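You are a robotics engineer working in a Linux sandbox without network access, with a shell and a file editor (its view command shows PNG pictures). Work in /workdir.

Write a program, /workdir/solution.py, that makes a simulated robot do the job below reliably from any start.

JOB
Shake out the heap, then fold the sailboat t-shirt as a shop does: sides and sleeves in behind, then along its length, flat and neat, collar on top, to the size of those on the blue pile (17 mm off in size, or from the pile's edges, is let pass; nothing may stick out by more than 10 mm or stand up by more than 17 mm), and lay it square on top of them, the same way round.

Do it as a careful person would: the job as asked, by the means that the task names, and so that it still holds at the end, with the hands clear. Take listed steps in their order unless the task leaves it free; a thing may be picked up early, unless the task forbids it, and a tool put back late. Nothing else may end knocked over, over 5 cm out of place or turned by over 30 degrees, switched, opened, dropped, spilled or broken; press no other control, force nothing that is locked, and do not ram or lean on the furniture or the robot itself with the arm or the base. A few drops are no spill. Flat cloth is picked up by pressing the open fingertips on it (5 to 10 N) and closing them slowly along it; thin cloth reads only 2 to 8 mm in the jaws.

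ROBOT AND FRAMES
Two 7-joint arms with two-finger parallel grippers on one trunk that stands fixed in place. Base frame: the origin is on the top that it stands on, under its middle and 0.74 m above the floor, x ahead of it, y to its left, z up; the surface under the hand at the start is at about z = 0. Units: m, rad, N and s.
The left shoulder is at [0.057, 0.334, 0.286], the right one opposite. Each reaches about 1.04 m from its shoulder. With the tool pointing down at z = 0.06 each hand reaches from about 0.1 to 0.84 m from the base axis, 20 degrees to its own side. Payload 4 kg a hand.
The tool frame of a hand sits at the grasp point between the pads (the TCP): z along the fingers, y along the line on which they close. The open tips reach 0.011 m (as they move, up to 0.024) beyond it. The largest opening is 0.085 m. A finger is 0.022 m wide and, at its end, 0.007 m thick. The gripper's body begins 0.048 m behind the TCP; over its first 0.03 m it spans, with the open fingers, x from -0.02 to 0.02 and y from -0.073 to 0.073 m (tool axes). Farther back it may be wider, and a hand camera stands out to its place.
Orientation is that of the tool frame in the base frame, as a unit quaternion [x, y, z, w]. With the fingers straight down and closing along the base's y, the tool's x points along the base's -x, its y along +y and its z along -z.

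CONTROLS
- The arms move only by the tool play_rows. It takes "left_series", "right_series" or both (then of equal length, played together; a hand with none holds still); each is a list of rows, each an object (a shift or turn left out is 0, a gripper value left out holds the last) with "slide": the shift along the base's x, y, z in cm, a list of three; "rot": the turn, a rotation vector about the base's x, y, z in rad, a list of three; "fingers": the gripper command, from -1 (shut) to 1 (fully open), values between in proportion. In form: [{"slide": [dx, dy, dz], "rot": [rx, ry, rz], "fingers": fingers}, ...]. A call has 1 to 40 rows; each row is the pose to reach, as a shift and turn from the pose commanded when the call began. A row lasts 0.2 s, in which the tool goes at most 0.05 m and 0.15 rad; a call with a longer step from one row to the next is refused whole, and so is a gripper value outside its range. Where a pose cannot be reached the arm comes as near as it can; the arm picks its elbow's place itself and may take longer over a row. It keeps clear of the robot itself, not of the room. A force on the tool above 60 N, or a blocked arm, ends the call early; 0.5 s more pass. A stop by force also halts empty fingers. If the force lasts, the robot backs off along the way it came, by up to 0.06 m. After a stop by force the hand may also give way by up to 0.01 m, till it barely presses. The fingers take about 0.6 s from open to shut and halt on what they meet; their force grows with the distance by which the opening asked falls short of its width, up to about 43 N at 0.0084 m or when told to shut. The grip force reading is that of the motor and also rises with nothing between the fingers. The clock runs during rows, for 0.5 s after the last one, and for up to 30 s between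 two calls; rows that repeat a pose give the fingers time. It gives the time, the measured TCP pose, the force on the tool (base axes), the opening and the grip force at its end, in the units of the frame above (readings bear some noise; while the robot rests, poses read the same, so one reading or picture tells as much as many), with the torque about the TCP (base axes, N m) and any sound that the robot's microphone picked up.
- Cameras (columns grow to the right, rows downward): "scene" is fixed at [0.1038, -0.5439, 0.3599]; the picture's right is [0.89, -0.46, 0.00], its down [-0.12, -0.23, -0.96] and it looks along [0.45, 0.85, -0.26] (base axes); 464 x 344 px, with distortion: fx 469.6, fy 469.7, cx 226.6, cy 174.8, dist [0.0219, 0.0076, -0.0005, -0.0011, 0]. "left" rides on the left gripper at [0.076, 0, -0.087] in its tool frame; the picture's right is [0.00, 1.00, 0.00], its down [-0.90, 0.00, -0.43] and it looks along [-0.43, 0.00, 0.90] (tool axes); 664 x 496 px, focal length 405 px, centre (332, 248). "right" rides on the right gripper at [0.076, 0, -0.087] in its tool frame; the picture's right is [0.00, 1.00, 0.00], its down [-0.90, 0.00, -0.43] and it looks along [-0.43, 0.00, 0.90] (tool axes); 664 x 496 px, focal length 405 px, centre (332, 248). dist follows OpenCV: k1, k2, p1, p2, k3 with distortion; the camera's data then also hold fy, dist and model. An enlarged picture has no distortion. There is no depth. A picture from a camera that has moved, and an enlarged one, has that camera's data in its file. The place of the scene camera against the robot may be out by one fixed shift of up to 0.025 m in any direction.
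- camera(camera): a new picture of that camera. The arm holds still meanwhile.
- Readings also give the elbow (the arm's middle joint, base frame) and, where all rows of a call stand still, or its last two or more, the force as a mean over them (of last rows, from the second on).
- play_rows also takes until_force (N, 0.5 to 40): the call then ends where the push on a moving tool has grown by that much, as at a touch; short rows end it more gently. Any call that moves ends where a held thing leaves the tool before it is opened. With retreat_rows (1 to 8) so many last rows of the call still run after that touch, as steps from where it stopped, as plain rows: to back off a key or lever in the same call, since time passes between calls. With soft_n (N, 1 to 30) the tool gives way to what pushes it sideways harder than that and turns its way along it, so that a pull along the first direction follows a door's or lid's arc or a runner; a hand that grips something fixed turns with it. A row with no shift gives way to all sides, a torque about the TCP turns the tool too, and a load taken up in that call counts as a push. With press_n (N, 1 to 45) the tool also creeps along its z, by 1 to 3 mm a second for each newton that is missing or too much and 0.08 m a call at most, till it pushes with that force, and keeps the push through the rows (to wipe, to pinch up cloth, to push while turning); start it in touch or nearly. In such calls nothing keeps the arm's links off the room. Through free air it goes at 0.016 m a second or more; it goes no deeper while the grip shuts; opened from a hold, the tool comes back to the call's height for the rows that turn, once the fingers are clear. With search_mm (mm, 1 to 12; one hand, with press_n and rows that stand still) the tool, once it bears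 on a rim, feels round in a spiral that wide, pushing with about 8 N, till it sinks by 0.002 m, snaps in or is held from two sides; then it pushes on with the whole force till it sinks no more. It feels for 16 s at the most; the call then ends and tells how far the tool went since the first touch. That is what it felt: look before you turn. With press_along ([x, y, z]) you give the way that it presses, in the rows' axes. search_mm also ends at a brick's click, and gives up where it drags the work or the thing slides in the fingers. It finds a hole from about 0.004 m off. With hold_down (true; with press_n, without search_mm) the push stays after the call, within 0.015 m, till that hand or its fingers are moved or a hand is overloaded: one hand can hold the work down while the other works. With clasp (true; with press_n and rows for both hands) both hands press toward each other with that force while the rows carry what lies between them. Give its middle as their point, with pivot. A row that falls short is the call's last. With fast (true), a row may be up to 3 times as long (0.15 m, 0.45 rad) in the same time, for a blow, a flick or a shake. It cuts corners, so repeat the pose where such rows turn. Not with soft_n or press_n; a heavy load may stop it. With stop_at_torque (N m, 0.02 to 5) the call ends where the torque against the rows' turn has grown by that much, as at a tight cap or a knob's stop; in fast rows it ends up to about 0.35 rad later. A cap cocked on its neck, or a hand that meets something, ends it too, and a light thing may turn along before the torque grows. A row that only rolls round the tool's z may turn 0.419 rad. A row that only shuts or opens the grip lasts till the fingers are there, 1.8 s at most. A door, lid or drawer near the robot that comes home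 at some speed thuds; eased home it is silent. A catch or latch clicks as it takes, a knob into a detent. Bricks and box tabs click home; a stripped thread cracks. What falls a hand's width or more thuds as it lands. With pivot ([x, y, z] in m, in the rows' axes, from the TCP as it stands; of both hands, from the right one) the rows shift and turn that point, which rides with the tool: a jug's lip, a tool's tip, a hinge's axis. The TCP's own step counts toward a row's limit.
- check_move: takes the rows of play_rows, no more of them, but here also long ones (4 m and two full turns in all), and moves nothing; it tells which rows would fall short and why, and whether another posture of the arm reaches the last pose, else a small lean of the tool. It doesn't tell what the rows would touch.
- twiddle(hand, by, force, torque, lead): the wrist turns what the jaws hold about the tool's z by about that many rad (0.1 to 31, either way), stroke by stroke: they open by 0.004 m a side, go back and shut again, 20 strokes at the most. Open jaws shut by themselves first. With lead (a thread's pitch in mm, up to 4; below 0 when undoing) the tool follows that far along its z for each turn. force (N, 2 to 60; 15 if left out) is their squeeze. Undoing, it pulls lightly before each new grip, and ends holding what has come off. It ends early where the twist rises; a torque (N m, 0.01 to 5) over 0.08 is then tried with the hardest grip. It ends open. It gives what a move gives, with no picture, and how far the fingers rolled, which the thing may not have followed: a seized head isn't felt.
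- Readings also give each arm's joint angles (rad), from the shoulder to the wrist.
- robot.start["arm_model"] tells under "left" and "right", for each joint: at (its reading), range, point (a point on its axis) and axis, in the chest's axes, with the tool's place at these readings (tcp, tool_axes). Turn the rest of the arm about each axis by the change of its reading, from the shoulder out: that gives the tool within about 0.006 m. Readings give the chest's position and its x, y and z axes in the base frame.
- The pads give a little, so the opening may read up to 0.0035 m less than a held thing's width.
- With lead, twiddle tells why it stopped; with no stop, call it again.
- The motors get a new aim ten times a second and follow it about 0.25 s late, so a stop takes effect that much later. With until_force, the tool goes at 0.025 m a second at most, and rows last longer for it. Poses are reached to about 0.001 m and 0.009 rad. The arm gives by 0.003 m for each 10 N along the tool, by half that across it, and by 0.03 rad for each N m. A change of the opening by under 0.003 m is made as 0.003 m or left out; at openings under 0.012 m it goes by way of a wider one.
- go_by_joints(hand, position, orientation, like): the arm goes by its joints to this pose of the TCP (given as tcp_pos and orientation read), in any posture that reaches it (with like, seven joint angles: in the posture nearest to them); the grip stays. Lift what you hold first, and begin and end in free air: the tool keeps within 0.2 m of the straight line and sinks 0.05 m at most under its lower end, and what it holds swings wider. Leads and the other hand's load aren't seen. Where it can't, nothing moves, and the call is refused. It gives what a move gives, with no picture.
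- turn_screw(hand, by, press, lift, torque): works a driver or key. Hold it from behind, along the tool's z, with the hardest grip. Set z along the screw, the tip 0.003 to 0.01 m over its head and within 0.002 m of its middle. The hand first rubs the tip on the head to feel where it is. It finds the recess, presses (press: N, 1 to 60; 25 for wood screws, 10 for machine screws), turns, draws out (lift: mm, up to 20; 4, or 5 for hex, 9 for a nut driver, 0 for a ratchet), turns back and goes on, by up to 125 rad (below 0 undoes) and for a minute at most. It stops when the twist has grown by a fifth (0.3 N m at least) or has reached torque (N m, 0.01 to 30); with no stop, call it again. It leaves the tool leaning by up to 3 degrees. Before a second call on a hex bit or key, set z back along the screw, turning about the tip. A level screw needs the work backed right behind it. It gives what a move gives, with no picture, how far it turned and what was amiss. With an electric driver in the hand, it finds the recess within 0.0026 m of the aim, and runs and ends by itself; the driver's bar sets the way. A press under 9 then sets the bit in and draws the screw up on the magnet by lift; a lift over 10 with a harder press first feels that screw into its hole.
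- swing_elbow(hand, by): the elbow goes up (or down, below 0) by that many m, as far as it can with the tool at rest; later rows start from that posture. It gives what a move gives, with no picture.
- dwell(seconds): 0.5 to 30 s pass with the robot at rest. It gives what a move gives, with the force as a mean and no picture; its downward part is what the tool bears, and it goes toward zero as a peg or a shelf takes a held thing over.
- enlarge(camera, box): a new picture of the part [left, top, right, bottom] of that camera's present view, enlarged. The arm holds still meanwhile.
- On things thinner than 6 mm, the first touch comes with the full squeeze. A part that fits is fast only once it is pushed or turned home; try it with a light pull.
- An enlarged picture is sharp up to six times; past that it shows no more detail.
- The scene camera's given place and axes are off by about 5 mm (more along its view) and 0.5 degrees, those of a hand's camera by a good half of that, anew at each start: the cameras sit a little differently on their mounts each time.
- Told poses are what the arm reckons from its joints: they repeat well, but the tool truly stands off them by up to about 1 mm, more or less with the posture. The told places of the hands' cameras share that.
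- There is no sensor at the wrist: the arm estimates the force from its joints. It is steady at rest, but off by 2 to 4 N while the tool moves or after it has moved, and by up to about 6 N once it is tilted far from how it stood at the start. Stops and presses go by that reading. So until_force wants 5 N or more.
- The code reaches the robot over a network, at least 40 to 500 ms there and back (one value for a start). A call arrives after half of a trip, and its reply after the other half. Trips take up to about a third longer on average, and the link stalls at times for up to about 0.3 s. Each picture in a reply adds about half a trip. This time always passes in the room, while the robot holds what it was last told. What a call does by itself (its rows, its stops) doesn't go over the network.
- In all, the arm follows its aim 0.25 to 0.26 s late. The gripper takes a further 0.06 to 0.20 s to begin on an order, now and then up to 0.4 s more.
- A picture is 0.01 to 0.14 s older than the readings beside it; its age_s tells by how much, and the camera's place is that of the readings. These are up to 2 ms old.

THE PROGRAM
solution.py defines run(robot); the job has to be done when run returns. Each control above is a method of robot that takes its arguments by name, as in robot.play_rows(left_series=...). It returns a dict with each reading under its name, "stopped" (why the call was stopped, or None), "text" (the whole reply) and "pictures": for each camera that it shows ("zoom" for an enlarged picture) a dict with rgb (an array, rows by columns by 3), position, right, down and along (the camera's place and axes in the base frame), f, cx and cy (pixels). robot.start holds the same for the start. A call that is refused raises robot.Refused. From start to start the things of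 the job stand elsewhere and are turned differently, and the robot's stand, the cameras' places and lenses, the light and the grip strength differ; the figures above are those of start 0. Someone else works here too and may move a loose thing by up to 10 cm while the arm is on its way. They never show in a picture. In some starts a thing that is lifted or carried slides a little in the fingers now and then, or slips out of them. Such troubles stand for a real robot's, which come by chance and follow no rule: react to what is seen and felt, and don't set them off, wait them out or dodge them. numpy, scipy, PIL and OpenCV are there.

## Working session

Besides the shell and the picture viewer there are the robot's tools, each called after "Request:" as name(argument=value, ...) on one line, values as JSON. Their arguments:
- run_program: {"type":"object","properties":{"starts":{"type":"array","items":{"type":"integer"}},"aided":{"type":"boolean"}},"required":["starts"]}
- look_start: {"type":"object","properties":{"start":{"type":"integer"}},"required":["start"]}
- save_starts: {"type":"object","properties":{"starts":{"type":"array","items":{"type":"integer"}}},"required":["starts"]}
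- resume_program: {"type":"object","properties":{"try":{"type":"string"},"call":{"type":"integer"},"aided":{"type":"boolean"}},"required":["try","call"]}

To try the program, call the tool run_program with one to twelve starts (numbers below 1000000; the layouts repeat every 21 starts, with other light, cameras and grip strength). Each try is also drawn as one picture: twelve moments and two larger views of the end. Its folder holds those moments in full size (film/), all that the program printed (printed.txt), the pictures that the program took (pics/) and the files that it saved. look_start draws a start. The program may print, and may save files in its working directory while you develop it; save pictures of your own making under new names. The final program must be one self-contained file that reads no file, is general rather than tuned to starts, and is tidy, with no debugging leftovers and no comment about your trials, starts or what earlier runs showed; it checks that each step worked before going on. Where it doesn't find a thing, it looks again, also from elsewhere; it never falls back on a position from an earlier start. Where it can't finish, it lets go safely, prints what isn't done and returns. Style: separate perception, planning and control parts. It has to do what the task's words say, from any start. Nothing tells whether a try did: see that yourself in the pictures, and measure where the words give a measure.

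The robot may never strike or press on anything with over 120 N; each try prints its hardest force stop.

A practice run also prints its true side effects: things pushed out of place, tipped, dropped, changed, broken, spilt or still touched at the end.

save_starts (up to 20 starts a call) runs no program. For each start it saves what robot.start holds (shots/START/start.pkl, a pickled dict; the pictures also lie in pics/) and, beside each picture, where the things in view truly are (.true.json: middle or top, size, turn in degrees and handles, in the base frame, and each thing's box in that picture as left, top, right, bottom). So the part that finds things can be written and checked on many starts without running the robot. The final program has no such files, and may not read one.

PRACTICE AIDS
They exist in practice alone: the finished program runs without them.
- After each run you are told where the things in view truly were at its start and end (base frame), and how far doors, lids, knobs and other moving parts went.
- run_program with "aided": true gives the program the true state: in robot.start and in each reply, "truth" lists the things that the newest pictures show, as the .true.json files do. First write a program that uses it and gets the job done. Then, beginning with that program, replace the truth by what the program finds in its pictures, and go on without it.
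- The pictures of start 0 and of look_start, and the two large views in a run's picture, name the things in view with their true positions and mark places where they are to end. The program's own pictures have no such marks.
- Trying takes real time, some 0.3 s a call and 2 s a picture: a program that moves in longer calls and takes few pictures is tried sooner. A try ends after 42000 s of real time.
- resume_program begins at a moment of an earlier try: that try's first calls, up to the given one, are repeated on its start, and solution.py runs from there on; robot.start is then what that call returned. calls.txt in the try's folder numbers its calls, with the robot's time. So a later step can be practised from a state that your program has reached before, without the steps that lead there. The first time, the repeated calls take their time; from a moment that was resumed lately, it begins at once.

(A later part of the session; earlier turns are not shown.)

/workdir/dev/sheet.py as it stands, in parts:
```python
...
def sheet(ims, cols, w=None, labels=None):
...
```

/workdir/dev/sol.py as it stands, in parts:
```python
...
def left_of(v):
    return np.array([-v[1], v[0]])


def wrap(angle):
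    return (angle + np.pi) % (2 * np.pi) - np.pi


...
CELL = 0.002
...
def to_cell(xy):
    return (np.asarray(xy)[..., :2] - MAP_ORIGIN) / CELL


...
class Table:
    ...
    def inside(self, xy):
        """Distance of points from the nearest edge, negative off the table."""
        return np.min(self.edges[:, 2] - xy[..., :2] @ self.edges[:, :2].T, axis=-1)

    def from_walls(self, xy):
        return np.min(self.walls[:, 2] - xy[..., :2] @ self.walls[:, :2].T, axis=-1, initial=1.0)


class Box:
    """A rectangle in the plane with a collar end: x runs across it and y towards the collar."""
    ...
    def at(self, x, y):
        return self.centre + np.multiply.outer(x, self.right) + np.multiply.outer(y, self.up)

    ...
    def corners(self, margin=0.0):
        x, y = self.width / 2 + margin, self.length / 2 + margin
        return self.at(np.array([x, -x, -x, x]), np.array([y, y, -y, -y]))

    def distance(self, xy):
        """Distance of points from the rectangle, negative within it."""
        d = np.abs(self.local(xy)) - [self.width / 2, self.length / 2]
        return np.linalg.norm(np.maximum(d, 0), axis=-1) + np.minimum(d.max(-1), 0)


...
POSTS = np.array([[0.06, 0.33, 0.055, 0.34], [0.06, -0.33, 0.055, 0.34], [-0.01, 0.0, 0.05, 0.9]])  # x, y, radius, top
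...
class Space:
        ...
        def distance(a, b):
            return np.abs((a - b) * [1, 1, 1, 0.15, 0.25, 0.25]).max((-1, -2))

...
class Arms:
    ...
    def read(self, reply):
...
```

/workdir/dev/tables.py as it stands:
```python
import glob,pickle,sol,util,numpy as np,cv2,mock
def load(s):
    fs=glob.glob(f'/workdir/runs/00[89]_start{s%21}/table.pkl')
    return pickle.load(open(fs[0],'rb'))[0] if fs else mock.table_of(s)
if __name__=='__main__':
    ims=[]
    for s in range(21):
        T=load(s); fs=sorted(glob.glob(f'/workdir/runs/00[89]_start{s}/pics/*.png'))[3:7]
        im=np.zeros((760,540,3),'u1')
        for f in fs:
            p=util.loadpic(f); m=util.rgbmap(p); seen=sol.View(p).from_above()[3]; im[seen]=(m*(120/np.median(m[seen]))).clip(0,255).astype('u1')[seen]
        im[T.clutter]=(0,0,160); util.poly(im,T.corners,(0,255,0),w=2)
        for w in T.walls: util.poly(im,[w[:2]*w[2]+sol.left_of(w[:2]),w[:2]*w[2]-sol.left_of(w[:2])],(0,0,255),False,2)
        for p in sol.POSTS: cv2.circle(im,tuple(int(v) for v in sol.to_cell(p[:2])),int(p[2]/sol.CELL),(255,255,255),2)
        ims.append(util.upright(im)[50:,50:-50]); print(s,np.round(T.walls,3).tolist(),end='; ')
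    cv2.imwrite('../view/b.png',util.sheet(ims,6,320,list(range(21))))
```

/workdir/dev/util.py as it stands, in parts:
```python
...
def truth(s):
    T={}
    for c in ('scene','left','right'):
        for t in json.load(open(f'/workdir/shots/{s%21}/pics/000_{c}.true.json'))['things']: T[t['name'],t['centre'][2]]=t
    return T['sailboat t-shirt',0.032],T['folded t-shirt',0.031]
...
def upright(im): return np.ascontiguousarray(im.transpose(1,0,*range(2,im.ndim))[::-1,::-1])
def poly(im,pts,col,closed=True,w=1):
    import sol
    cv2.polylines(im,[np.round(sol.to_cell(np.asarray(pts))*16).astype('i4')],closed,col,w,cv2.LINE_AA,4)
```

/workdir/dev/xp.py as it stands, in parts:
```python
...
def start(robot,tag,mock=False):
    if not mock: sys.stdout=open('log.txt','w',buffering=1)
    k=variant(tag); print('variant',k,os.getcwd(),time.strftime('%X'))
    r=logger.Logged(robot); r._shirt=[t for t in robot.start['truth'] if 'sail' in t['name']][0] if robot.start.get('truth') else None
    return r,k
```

```bash
cd /workdir/runs && python3 - <<'E'
import re,glob
R={}
for f in sorted(glob.glob('011_*/log.txt')):
    T=open(f).read(); k=int(T.split()[1]); out=[]; tp=0
    for l in T.split('\n'):
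        if l.startswith('#'):
            t=float(re.search(r' t=([\d.]+)',l)[1]); wg=re.findall(r', ([-\d.]+)\] w=([\d.]+) g=([\d.]+) F=\[[^,]*,[^,]*, ([-\d.]+)',l)
            if wg and int(l[1:3])>2: out.append(f"{t-tp:.1f}s({re.search(r'real=(.*?) ',l)[1]}) "+' '.join(f"{float(a)*1000:.1f}/{float(b):.0f}/F{float(F):.0f}" for z,a,b,F in wg))
            tp=t
        if l.startswith('DW'): out.append('dw '+' '.join(f"{a*1000:.1f}/{b:.0f}" for a,b in eval(l[3:])))
    R[k]=out
for k in sorted(R): print(k,' | '.join(R[k]))
E
```

```text
0 3.0s(200) 5.3/28/F7 6.0/28/F7 | dw 5.3/28 6.0/28 | dw 5.3/28 6.0/28 | 0.9s(64) 5.3/28/F0 5.5/28/F1 | 1.2s(68) 5.3/28/F1 5.5/28/F-0
1 6.4s(425) 7.0/4/F7 6.6/10/F7 | dw 7.0/5 6.6/10 | dw 7.0/4 6.6/11 | 0.8s(44) 6.6/4/F1 6.6/10/F2 | 0.9s(43) 6.6/3/F-0 6.2/9/F-1
2 8.5s(530) 5.9/7/F7 7.3/10/F7 | dw 5.9/7 7.3/10 | dw 5.9/7 7.3/9 | 1.0s(46) 5.9/6/F2 6.6/9/F3 | 1.2s(40) 5.9/6/F-0 6.6/7/F-0
3 8.0s(508) 6.9/6/F5 6.4/12/F5 | dw 6.9/6 6.4/13 | dw 6.9/5 6.4/12 | 1.0s(45) 6.4/5/F-0 6.4/12/F0 | 1.2s(51) 6.4/5/F-2 6.4/12/F-0
4 2.7s(166) 6.0/7/F7 8.7/5/F8 | dw 6.0/7 8.7/5 | dw 6.0/6 8.7/5 | 1.4s(85) 6.0/6/F2 5.5/32/F4 | 1.0s(54) 5.5/5/F-1 5.5/32/F0
5 2.7s(183) 4.8/26/F7 6.5/12/F8 | dw 4.8/26 6.5/13 | dw 4.8/26 6.5/13 | 0.8s(53) 4.8/26/F2 6.5/12/F3 | 1.0s(58) 4.8/26/F-2 6.5/12/F-2
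6 1.1s(62) 55.7/0/F3 55.7/1/F5 | 7.5s(442) 6.4/6/F3 7.2/9/F5 | dw 6.4/6 7.2/8 | dw 6.4/6 7.2/8 | 0.9s(40) 6.1/5/F0 6.7/8/F1 | 1.0s(41) 6.1/6/F-0 6.7/7/F-0
7 1.0s(60) 55.7/1/F4 55.7/1/F6 | 1.9s(117) 4.8/34/F4 5.5/34/F6 | dw 4.8/34 5.5/34 | dw 4.8/33 5.5/34 | 0.8s(52) 4.8/34/F1 5.5/34/F0 | 1.1s(54) 4.8/34/F-0 5.5/34/F-0
8 3.1s(179) 16.1/2/F6 16.4/2/F5 | 1.4s(92) 4.7/39/F5 6.0/22/F5 | dw 4.7/39 6.0/21 | dw 4.7/39 6.0/21 | 0.9s(51) 4.7/39/F1 6.0/20/F1 | 1.1s(56) 4.7/39/F1 6.0/21/F-1
9 7.0s(465) 6.4/6/F9 7.6/10/F10 | dw 6.4/6 7.6/10 | dw 6.4/6 7.6/10 | 0.8s(33) 6.4/6/F4 7.2/9/F6 | 1.0s(42) 6.0/5/F-0 6.8/8/F-1
10 3.9s(227) 5.9/8/F8 6.4/13/F6 | dw 5.9/8 6.4/13 | dw 5.9/8 6.4/13 | 0.8s(43) 5.9/7/F2 6.4/13/F3 | 1.0s(51) 5.9/8/F-2 5.9/12/F-1
11 9.3s(547) 4.7/39/F7 6.5/14/F7 | dw 4.7/39 6.5/14 | dw 4.7/39 6.5/14 | 0.9s(35) 4.7/39/F2 6.5/14/F2 | 1.1s(32) 4.7/39/F1 6.5/14/F-1
```

```bash
cd /workdir/dev && cat > t12.py <<'E'
import re,glob,pickle,numpy as np
from scipy.spatial.transform import Rotation as R
np.set_printoptions(precision=2,suppress=True,linewidth=200)
M=pickle.load(open('/workdir/shots/8/start.pkl','rb'))['arm_model']
def fk(h,q):
    m=M[h]; Rm=np.eye(3); t=np.zeros(3); ax=[];pt=[]
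    for i in range(7):
        a=Rm@np.array(m['axis'][i]); p=Rm@np.array(m['point'][i])+t; ax.append(a); pt.append(p)
        r=R.from_rotvec(a*(q[i]-m['at'][i])).as_matrix(); Rm=r@Rm; t=r@(t-p)+p
    tcp=Rm@np.array(m['tcp'])+t
    J=np.array([np.r_[np.cross(a,tcp-p),a] for a,p in zip(ax,pt)]).T
    return tcp,Rm@np.array(m['tool_axes']),J,pt
if __name__=='__main__':
  for h in('left','right'):
    Q=[]
    for f in glob.glob('../runs/0[01][0789]_*/log.txt'):
        for l in list(open(f)):
            m=re.search(h[0]+r':\[[^\]]*\] w=\S+ g=\S+ F=\[[^\]]*\] q=(\[[^\]]*\])',l)
            if m and int(l[1:3])>4: Q.append(eval(m[1]))
    Q=np.unique(np.array(Q),axis=0); N=np.array([np.linalg.svd(fk(h,q)[2])[2][-1] for q in Q]); N*=np.sign(N[:,2:3])
    A=np.c_[N*Q,N][:,[0,2,4,6,7,9,11,13]]
    keep=np.ones(len(A),bool)
    for it in range(4):
        y=A[:,1]; X=np.delete(A,1,1); c=np.linalg.lstsq(X[keep],-y[keep],rcond=None)[0]; res=y+X@c; keep=np.abs(res)<2.5*res[keep].std()
    print(h,len(Q),'w1,w5,w7',c[:3],'c',c[3:],'res',res.std(),res[keep].std(),keep.mean(),'raw',y.std())
    print(' q3 pct',np.percentile(Q[:,2],[2,10,50,90,98]))
E
python t12.py
```

```text
left 460 w1,w5,w7 [-1.28 -0.71 -0.16] c [-1.48  1.38  0.91  1.07] res 0.31373669942914795 0.21396505862401718 0.941304347826087 raw 0.44795674516507206
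 q3 pct [-2.5  -1.01 -0.4   0.4   0.7 ]
right 513 w1,w5,w7 [-1.22 -0.31  0.06] c [-2.07  1.77  1.06  0.93] res 0.32847083562719553 0.2203144415637701 0.9239766081871345 raw 0.4895602201095875
 q3 pct [-1.9 -1.4 -0.1  0.7  1.2]
```

```bash
cd /workdir/dev && cat > t13.py <<'E'
from t12 import *
def track(h,q,qb,W,gain=0,q0=None):
    pb,Rb,_,_=fk(h,qb); pa,Ra,_,_=fk(h,q); rv=R.from_matrix(Rb@Ra.T).as_rotvec(); q=q.copy(); n=12
    for s in np.arange(1,n+1)/n:
        for it in range(1):
            p,Rm,J,_=fk(h,q); e=np.r_[pa+s*(pb-pa)-p,R.from_matrix(R.from_rotvec(rv*s).as_matrix()@Ra@Rm.T).as_rotvec()]
            Ji=(J/W).T@np.linalg.inv((J/W)@J.T+1e-5*np.eye(6)); q+=Ji@e
    return q
rows=[]
for h in('left','right'):
    for f in sorted(glob.glob('../runs/010_*/log.txt'))[:8]:
        prev=None
        for l in open(f):
            m=re.search(h[0]+r':\[[^\]]*\] w=\S+ g=\S+ F=\[[^\]]*\] q=(\[[^\]]*\])',l)
            if m:
                q=np.array(eval(m[1])); n=int(re.search(r'n=(\d+)',l)[1])
                if prev is not None and np.abs(q-prev).max()>0.3 and abs(q[6]-prev[6])<2.3:
                    p=track(h,prev,q,np.ones(7)); rows.append((h=='left',n,prev[2],q[2],p[2],q[1],q[6]))
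                prev=q
A=np.array(rows); print(len(A),'no-change err',np.std(A[:,3]-A[:,2]),'min-norm err',np.std(A[:,3]-A[:,4]),np.median(np.abs(A[:,3]-A[:,4])))
for s in(0,1):
    B=A[A[:,0]==s]; e=B[:,3]-B[:,4]; print(s,'mean',e.mean(),'regress on q3',np.polyfit(B[:,4],e,1))
print(A[:22])
E
python t13.py
```

```text
279 no-change err 0.4597701597952303 min-norm err 0.38623690893857315 0.039235261161985724
0 mean -0.014761671707421906 regress on q3 [-0.23  0.04]
1 mean 0.09719064087700258 regress on q3 [-0.7  -0.23]
[[ 1.   15.   -1.3  -0.6  -0.62  1.    0.6 ]
 [ 1.   18.   -0.6  -0.8  -0.84  0.4   0.6 ]
 [ 1.   14.   -0.8  -0.6  -0.59  1.1   0.7 ]
 [ 1.    7.   -0.6   0.6  -0.24  0.7  -0.8 ]
 [ 1.    8.    0.6  -0.5   0.17  0.8   0.4 ]
 [ 1.   19.   -0.5  -0.6  -0.53  0.3   0.6 ]
 [ 1.   19.   -0.6  -0.5  -0.49  0.7  -0.2 ]
 [ 1.   12.   -0.7  -0.1  -1.57  0.2  -1.8 ]
 [ 1.   13.   -0.1  -0.6  -0.34  0.6  -0.  ]
 [ 1.   13.   -0.6   0.1  -2.02  0.2  -1.7 ]
 [ 1.   13.    0.1  -0.5   0.16  1.   -0.  ]
 [ 1.    9.   -0.5  -0.5  -0.52  0.8  -0.1 ]
 [ 1.    8.   -0.5  -0.7  -0.7   0.9   0.1 ]
 [ 1.   13.   -0.9  -0.2  -2.49  0.2  -1.8 ]
 [ 1.   11.   -0.2   0.1  -0.16  1.   -1.4 ]
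 [ 1.   11.    0.1   0.4   0.43  0.9  -2.1 ]
 [ 1.   10.    0.4  -0.1   0.35  1.1  -2.6 ]
 [ 1.   13.   -0.7  -0.9  -0.91  0.9  -0.1 ]
 [ 1.   25.   -0.8  -0.7  -0.67  0.6  -0.4 ]
 [ 1.   11.   -0.7  -0.4  -0.44  0.5  -0.8 ]
 [ 1.   13.   -0.6  -1.3  -1.24  0.5   1.1 ]
 [ 1.   14.   -1.2  -0.5  -0.53  1.    0.2 ]]
```

```bash
cd /workdir/dev && cat > t14.py <<'E'
from sol import *
import tables,util
half=np.array([[0.1615,0],[0.1615,0.255],[0.2,0.25],[0.215,0.29],[0.19,0.345],[0.15,0.385],[0.094,0.41],[0.052,0.438],[0.0,0.427]])
SH=np.vstack([half,(half*[-1,1])[::-1]])-[0,0.219]
D=np.concatenate([np.linspace(a,b,int(np.linalg.norm(b-a)/0.03)+2)[:-1] for a,b in zip(SH,np.roll(SH,-1,0))])
ims=[]
for s in range(21):
    T=tables.load(s); sh,pl=util.truth(s); pile=Box(pl['centre'][:2],np.radians(pl['yaw']+90),0.189,0.229)
    C=np.array([[x,y] for x in np.arange(0.15,0.7,0.01) for y in np.arange(-0.5,0.5,0.01)]); C=C[(pile.distance(C)>0.1)&(T.inside(C)>0.1)]; res=[]
    for a in np.arange(0,360,10):
        b=Box([0,0],np.radians(a),0,0); P=C[:,None]+b.at(*D.T)
        posts=(np.linalg.norm(P[:,:,None]-POSTS[:,:2],axis=-1)-POSTS[:,2]).min(-1)
        cl=np.min([pile.distance(P)-0.01,T.inside(P),T.from_walls(P)-0.01,posts-0.02,P[...,0]-0.05],axis=0).min(1); k=cl.argmax(); res.append((cl[k],a,C[k]))
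    rel=lambda a:np.degrees(wrap(np.radians(a)-pile.angle-np.pi))
    best=max(res,key=lambda r:r[0]); near=max([r for r in res if abs(rel(r[1]))<100],key=lambda r:r[0])
    print(s,'best %.3f rel %d'%(best[0],rel(best[1])),'| within100 %.3f rel %d'%(near[0],rel(near[1])),'| ok(>0.01):',''.join('#' if r[0]>0.03 else '+' if r[0]>0.01 else '.' for r in sorted(res,key=lambda r:rel(r[1]))))
    im=np.zeros((760,540,3),'u1'); im[T.mask]=(70,100,130); util.poly(im,pile.corners(),(255,200,100),w=3); util.poly(im,[pile.centre,pile.at(0,0.11)],(255,200,100),False,3)
    for w in T.walls: util.poly(im,[w[:2]*w[2]+left_of(w[:2]),w[:2]*w[2]-left_of(w[:2])],(0,0,255),False,2)
    for p in POSTS: cv2.circle(im,tuple(int(v) for v in to_cell(p[:2])),int(p[2]/CELL),(255,255,255),2)
    util.poly(im,Box(near[2],np.radians(near[1]),0,0).at(*SH.T),(0,255,0),w=3); ims.append(util.upright(im)[50:,50:-50])
cv2.imwrite('../view/b.png',util.sheet(ims,7,270,list(range(21))))
E
python t14.py
```

```text
0 best 0.034 rel -95 | within100 0.034 rel -95 | ok(>0.01): ++.....##+......++......++++++.....+
1 best 0.023 rel 176 | within100 0.023 rel 6 | ok(>0.01): ++...............+++......++.....+++
2 best 0.015 rel -53 | within100 0.015 rel -53 | ok(>0.01): ............+.......................
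3 best 0.051 rel -104 | within100 0.050 rel -93 | ok(>0.01): +++++#####++.+++#+++..++#####++++++#
4 best 0.032 rel -91 | within100 0.032 rel -91 | ok(>0.01): +.....++#+......++......+++++......+
5 best -0.029 rel -180 | within100 -0.034 rel -40 | ok(>0.01): ....................................
6 best 0.019 rel 13 | within100 0.019 rel 13 | ok(>0.01): +..................+.......+.......+
7 best 0.047 rel -58 | within100 0.047 rel -58 | ok(>0.01): +.++++..+#####+.....++.....+####+++.
8 best 0.043 rel 79 | within100 0.043 rel 79 | ok(>0.01): ..++++++++.......+.....+###++...+++.
9 best 0.031 rel -86 | within100 0.031 rel -86 | ok(>0.01): .......++#+...............++++......
10 best 0.011 rel -100 | within100 -0.001 rel -90 | ok(>0.01): .......+............................
11 best 0.040 rel -106 | within100 0.039 rel 93 | ok(>0.01): #++..++###+++..++#++..+++####++..+++
12 best 0.073 rel 74 | within100 0.073 rel 74 | ok(>0.01): +##########++++++##+++#######+######
13 best 0.038 rel -95 | within100 0.038 rel -95 | ok(>0.01): ++...+###+++..++#++...++##+#++...+++
14 best 0.011 rel -108 | within100 0.001 rel -98 | ok(>0.01): .......+............................
15 best 0.020 rel 68 | within100 0.020 rel 68 | ok(>0.01): .......++...............++..........
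16 best 0.006 rel -104 | within100 -0.004 rel -94 | ok(>0.01): ....................................
17 best 0.107 rel -106 | within100 0.104 rel -97 | ok(>0.01): ####################################
18 best 0.056 rel 94 | within100 0.056 rel 94 | ok(>0.01): #+++++######++++++#++++++#####++++##
19 best 0.019 rel 84 | within100 0.019 rel 84 | ok(>0.01): ..........+...............++........
20 best -0.034 rel -54 | within100 -0.034 rel -54 | ok(>0.01): ....................................
```

View /workdir/view/b.png

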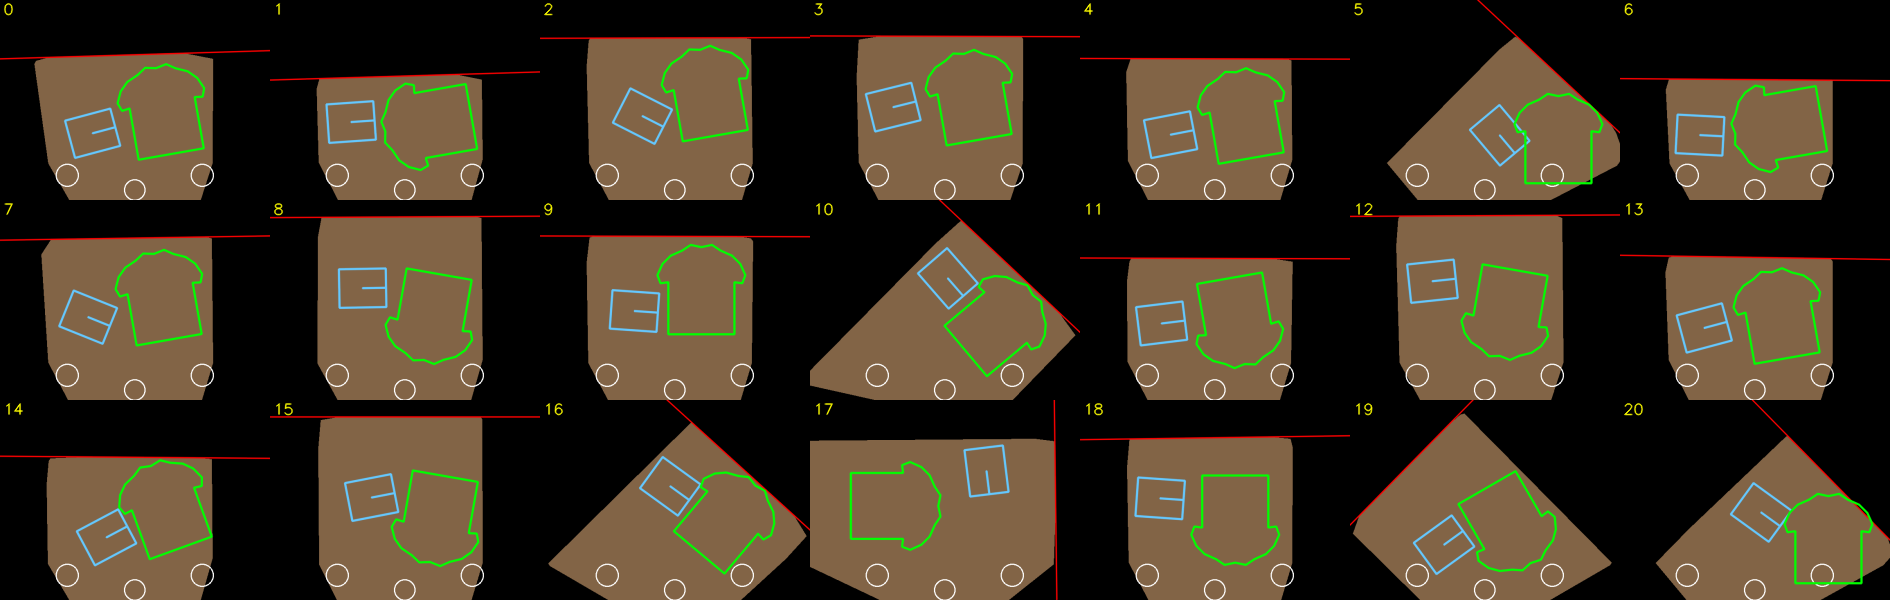

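```bash
cd /workdir && ls -la . src dev runs | head -120 && wc -l src/*.py dev/*.py
```

```text
.:
total 44
drwxr-xr-x 10 agent agent 4096 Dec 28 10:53 .
drwxr-xr-x 22 root  root  4096 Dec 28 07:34 ..
drwx------  3 agent agent 4096 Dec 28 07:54 .config
drwxr-xr-x  3 agent agent 4096 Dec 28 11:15 dev
drwxr-xr-x  2 agent agent 4096 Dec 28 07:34 pics
drwxr-xr-x 77 agent agent 4096 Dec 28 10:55 runs
drwxr-xr-x 32 agent agent 4096 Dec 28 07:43 shots
-rw-r--r--  1 agent agent  168 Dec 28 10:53 solution.py
drwxr-xr-x  3 agent agent 4096 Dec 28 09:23 src
drwxr-xr-x  3 agent agent 4096 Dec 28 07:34 start0
drwxr-xr-x  2 agent agent 4096 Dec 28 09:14 view

dev:
total 184
drwxr-xr-x  3 agent agent  4096 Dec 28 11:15 .
drwxr-xr-x 10 agent agent  4096 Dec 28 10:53 ..
drwxr-xr-x  2 agent agent  4096 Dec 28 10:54 __pycache__
-rw-r--r--  1 agent agent   192 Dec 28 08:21 build.py
-rw-r--r--  1 agent agent  4817 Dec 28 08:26 exp1.py
-rw-r--r--  1 agent agent  1625 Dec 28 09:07 exp2.py
-rw-r--r--  1 agent agent  6096 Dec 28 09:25 exp3.py
-rw-r--r--  1 agent agent  1829 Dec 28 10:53 exp4.py
-rw-r--r--  1 agent agent  3253 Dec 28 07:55 lib0.py
-rw-r--r--  1 agent agent  1522 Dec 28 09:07 logger.py
-rw-r--r--  1 agent agent  4886 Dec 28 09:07 mock.py
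-rw-r--r--  1 agent agent   541 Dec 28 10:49 rows.py
-rw-r--r--  1 agent agent   822 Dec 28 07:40 sheet.py
-rw-r--r--  1 agent agent 43435 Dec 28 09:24 sol.py
-rw-r--r--  1 agent agent   980 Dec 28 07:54 t1.py
-rw-r--r--  1 agent agent  1655 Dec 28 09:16 t10.py
-rw-r--r--  1 agent agent  1353 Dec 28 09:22 t11.py
-rw-r--r--  1 agent agent  1435 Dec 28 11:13 t12.py
-rw-r--r--  1 agent agent  1228 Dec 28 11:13 t13.py
-rw-r--r--  1 agent agent  1913 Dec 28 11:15 t14.py
-rw-r--r--  1 agent agent   621 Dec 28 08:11 t2.py
-rw-r--r--  1 agent agent   792 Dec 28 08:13 t3.py
-rw-r--r--  1 agent agent   543 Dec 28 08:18 t4.py
-rw-r--r--  1 agent agent   627 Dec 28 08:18 t5.py
-rw-r--r--  1 agent agent  1325 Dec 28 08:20 t6.py
-rw-r--r--  1 agent agent   985 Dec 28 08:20 t7.py
-rw-r--r--  1 agent agent  1146 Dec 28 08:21 t8.py
-rw-r--r--  1 agent agent   426 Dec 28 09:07 t9.py
-rw-r--r--  1 agent agent  1038 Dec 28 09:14 tables.py
-rw-r--r--  1 agent agent  1613 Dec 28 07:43 top.py
-rw-r--r--  1 agent agent   969 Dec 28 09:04 topv.py
-rw-r--r--  1 agent agent   875 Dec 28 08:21 util.py
-rw-r--r--  1 agent agent  2200 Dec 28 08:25 xp.py

runs:
total 308
drwxr-xr-x 77 agent agent 4096 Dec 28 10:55 .
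drwxr-xr-x 10 agent agent 4096 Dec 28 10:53 ..
drwxr-xr-x  3 agent agent 4096 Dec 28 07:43 003_start5
drwxr-xr-x  4 agent agent 4096 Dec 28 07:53 004_start0
drwxr-xr-x  4 agent agent 4096 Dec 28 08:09 005_start12
drwxr-xr-x  4 agent agent 4096 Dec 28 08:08 005_start15
drwxr-xr-x  4 agent agent 4096 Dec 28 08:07 005_start18
drwxr-xr-x  4 agent agent 4096 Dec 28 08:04 005_start8
drwxr-xr-x  4 agent agent 4096 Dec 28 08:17 006_start0
drwxr-xr-x  4 agent agent 4096 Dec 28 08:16 006_start1
drwxr-xr-x  4 agent agent 4096 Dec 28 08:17 006_start10
drwxr-xr-x  4 agent agent 4096 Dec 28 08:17 006_start14
drwxr-xr-x  4 agent agent 4096 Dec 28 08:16 006_start16
drwxr-xr-x  4 agent agent 4096 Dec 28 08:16 006_start17
drwxr-xr-x  4 agent agent 4096 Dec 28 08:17 006_start19
drwxr-xr-x  4 agent agent 4096 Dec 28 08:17 006_start2
drwxr-xr-x  4 agent agent 4096 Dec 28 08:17 006_start20
drwxr-xr-x  4 agent agent 4096 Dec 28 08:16 006_start5
drwxr-xr-x  4 agent agent 4096 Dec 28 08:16 006_start6
drwxr-xr-x  4 agent agent 4096 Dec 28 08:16 006_start8
drwxr-xr-x  4 agent agent 4096 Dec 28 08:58 007_start12
drwxr-xr-x  4 agent agent 4096 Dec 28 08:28 007_start18
drwxr-xr-x  4 agent agent 4096 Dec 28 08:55 007_start29
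drwxr-xr-x  4 agent agent 4096 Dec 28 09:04 007_start33
drwxr-xr-x  4 agent agent 4096 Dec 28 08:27 007_start39
drwxr-xr-x  4 agent agent 4096 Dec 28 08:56 007_start50
drwxr-xr-x  4 agent agent 4096 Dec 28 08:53 007_start54
drwxr-xr-x  4 agent agent 4096 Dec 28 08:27 007_start60
drwxr-xr-x  4 agent agent 4096 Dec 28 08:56 007_start71
drwxr-xr-x  4 agent agent 4096 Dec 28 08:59 007_start75
drwxr-xr-x  4 agent agent 4096 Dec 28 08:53 007_start8
drwxr-xr-x  4 agent agent 4096 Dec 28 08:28 007_start81
drwxr-xr-x  4 agent agent 4096 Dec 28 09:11 008_start0
drwxr-xr-x  4 agent agent 4096 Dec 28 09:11 008_start1
drwxr-xr-x  4 agent agent 4096 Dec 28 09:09 008_start10
drwxr-xr-x  4 agent agent 4096 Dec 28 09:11 008_start16
drwxr-xr-x  4 agent agent 4096 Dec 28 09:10 008_start17
drwxr-xr-x  4 agent agent 4096 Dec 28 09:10 008_start19
drwxr-xr-x  4 agent agent 4096 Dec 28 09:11 008_start20
drwxr-xr-x  4 agent agent 4096 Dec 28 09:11 008_start3
drwxr-xr-x  4 agent agent 4096 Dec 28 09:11 008_start4
drwxr-xr-x  4 agent agent 4096 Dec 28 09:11 008_start5
drwxr-xr-x  4 agent agent 4096 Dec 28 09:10 008_start7
drwxr-xr-x  4 agent agent 4096 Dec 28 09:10 008_start9
drwxr-xr-x  4 agent agent 4096 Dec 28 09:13 009_start11
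drwxr-xr-x  4 agent agent 4096 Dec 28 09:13 009_start12
drwxr-xr-x  4 agent agent 4096 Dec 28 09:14 009_start13
drwxr-xr-x  4 agent agent 4096 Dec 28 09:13 009_start14
drwxr-xr-x  4 agent agent 4096 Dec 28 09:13 009_start15
drwxr-xr-x  4 agent agent 4096 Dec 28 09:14 009_start18
drwxr-xr-x  4 agent agent 4096 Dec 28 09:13 009_start2
drwxr-xr-x  4 agent agent 4096 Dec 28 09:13 009_start6
drwxr-xr-x  4 agent agent 4096 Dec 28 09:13 009_start8
drwxr-xr-x  4 agent agent 4096 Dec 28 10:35 010_start113
drwxr-xr-x  4 agent agent 4096 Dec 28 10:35 010_start120
drwxr-xr-x  4 agent agent 4096 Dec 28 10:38 010_start134
drwxr-xr-x  4 agent agent 4096 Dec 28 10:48 010_start141
drwxr-xr-x  4 agent agent 4096 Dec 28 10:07 010_start155
drwxr-xr-x  4 agent agent 4096 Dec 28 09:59 010_start176
drwxr-xr-x  4 agent agent 4096 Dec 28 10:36 010_start197
drwxr-xr-x  4 agent agent 4096 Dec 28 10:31 010_start36
drwxr-xr-x  4 agent agent 4096 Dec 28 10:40 010_start57
drwxr-xr-x  4 agent agent 4096 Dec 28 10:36 010_start78
drwxr-xr-x  4 agent agent 4096 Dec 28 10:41 010_start92
drwxr-xr-x  4 agent agent 4096 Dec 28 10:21 010_start99
drwxr-xr-x  4 agent agent 4096 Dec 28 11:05 011_start113
drwxr-xr-x  4 agent agent 4096 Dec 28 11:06 011_start120
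drwxr-xr-x  4 agent agent 4096 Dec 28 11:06 011_start134
   122 src/a_base.py
   326 src/b_perception.py
   230 src/c_space.py
    40 src/d_plan.py
   132 src/e_control.py
    31 src/f_job.py
     4 dev/build.py
    66 dev/exp1.py
    22 dev/exp2.py
    81 dev/exp3.py
    31 dev/exp4.py
    59 dev/lib0.py
    24 dev/logger.py
    64 dev/mock.py
     8 dev/rows.py
    15 dev/sheet.py
   881 dev/sol.py
    11 dev/t1.py
    22 dev/t10.py
    23 dev/t11.py
    26 dev/t12.py
    23 dev/t13.py
    21 dev/t14.py
    10 dev/t2.py
    15 dev/t3.py
    16 dev/t4.py
    12 dev/t5.py
    21 dev/t6.py
    19 dev/t7.py
    21 dev/t8.py
     8 dev/t9.py
    16 dev/tables.py
    36 dev/top.py
    13 dev/topv.py
    16 dev/util.py
    43 dev/xp.py
  2508 total
```

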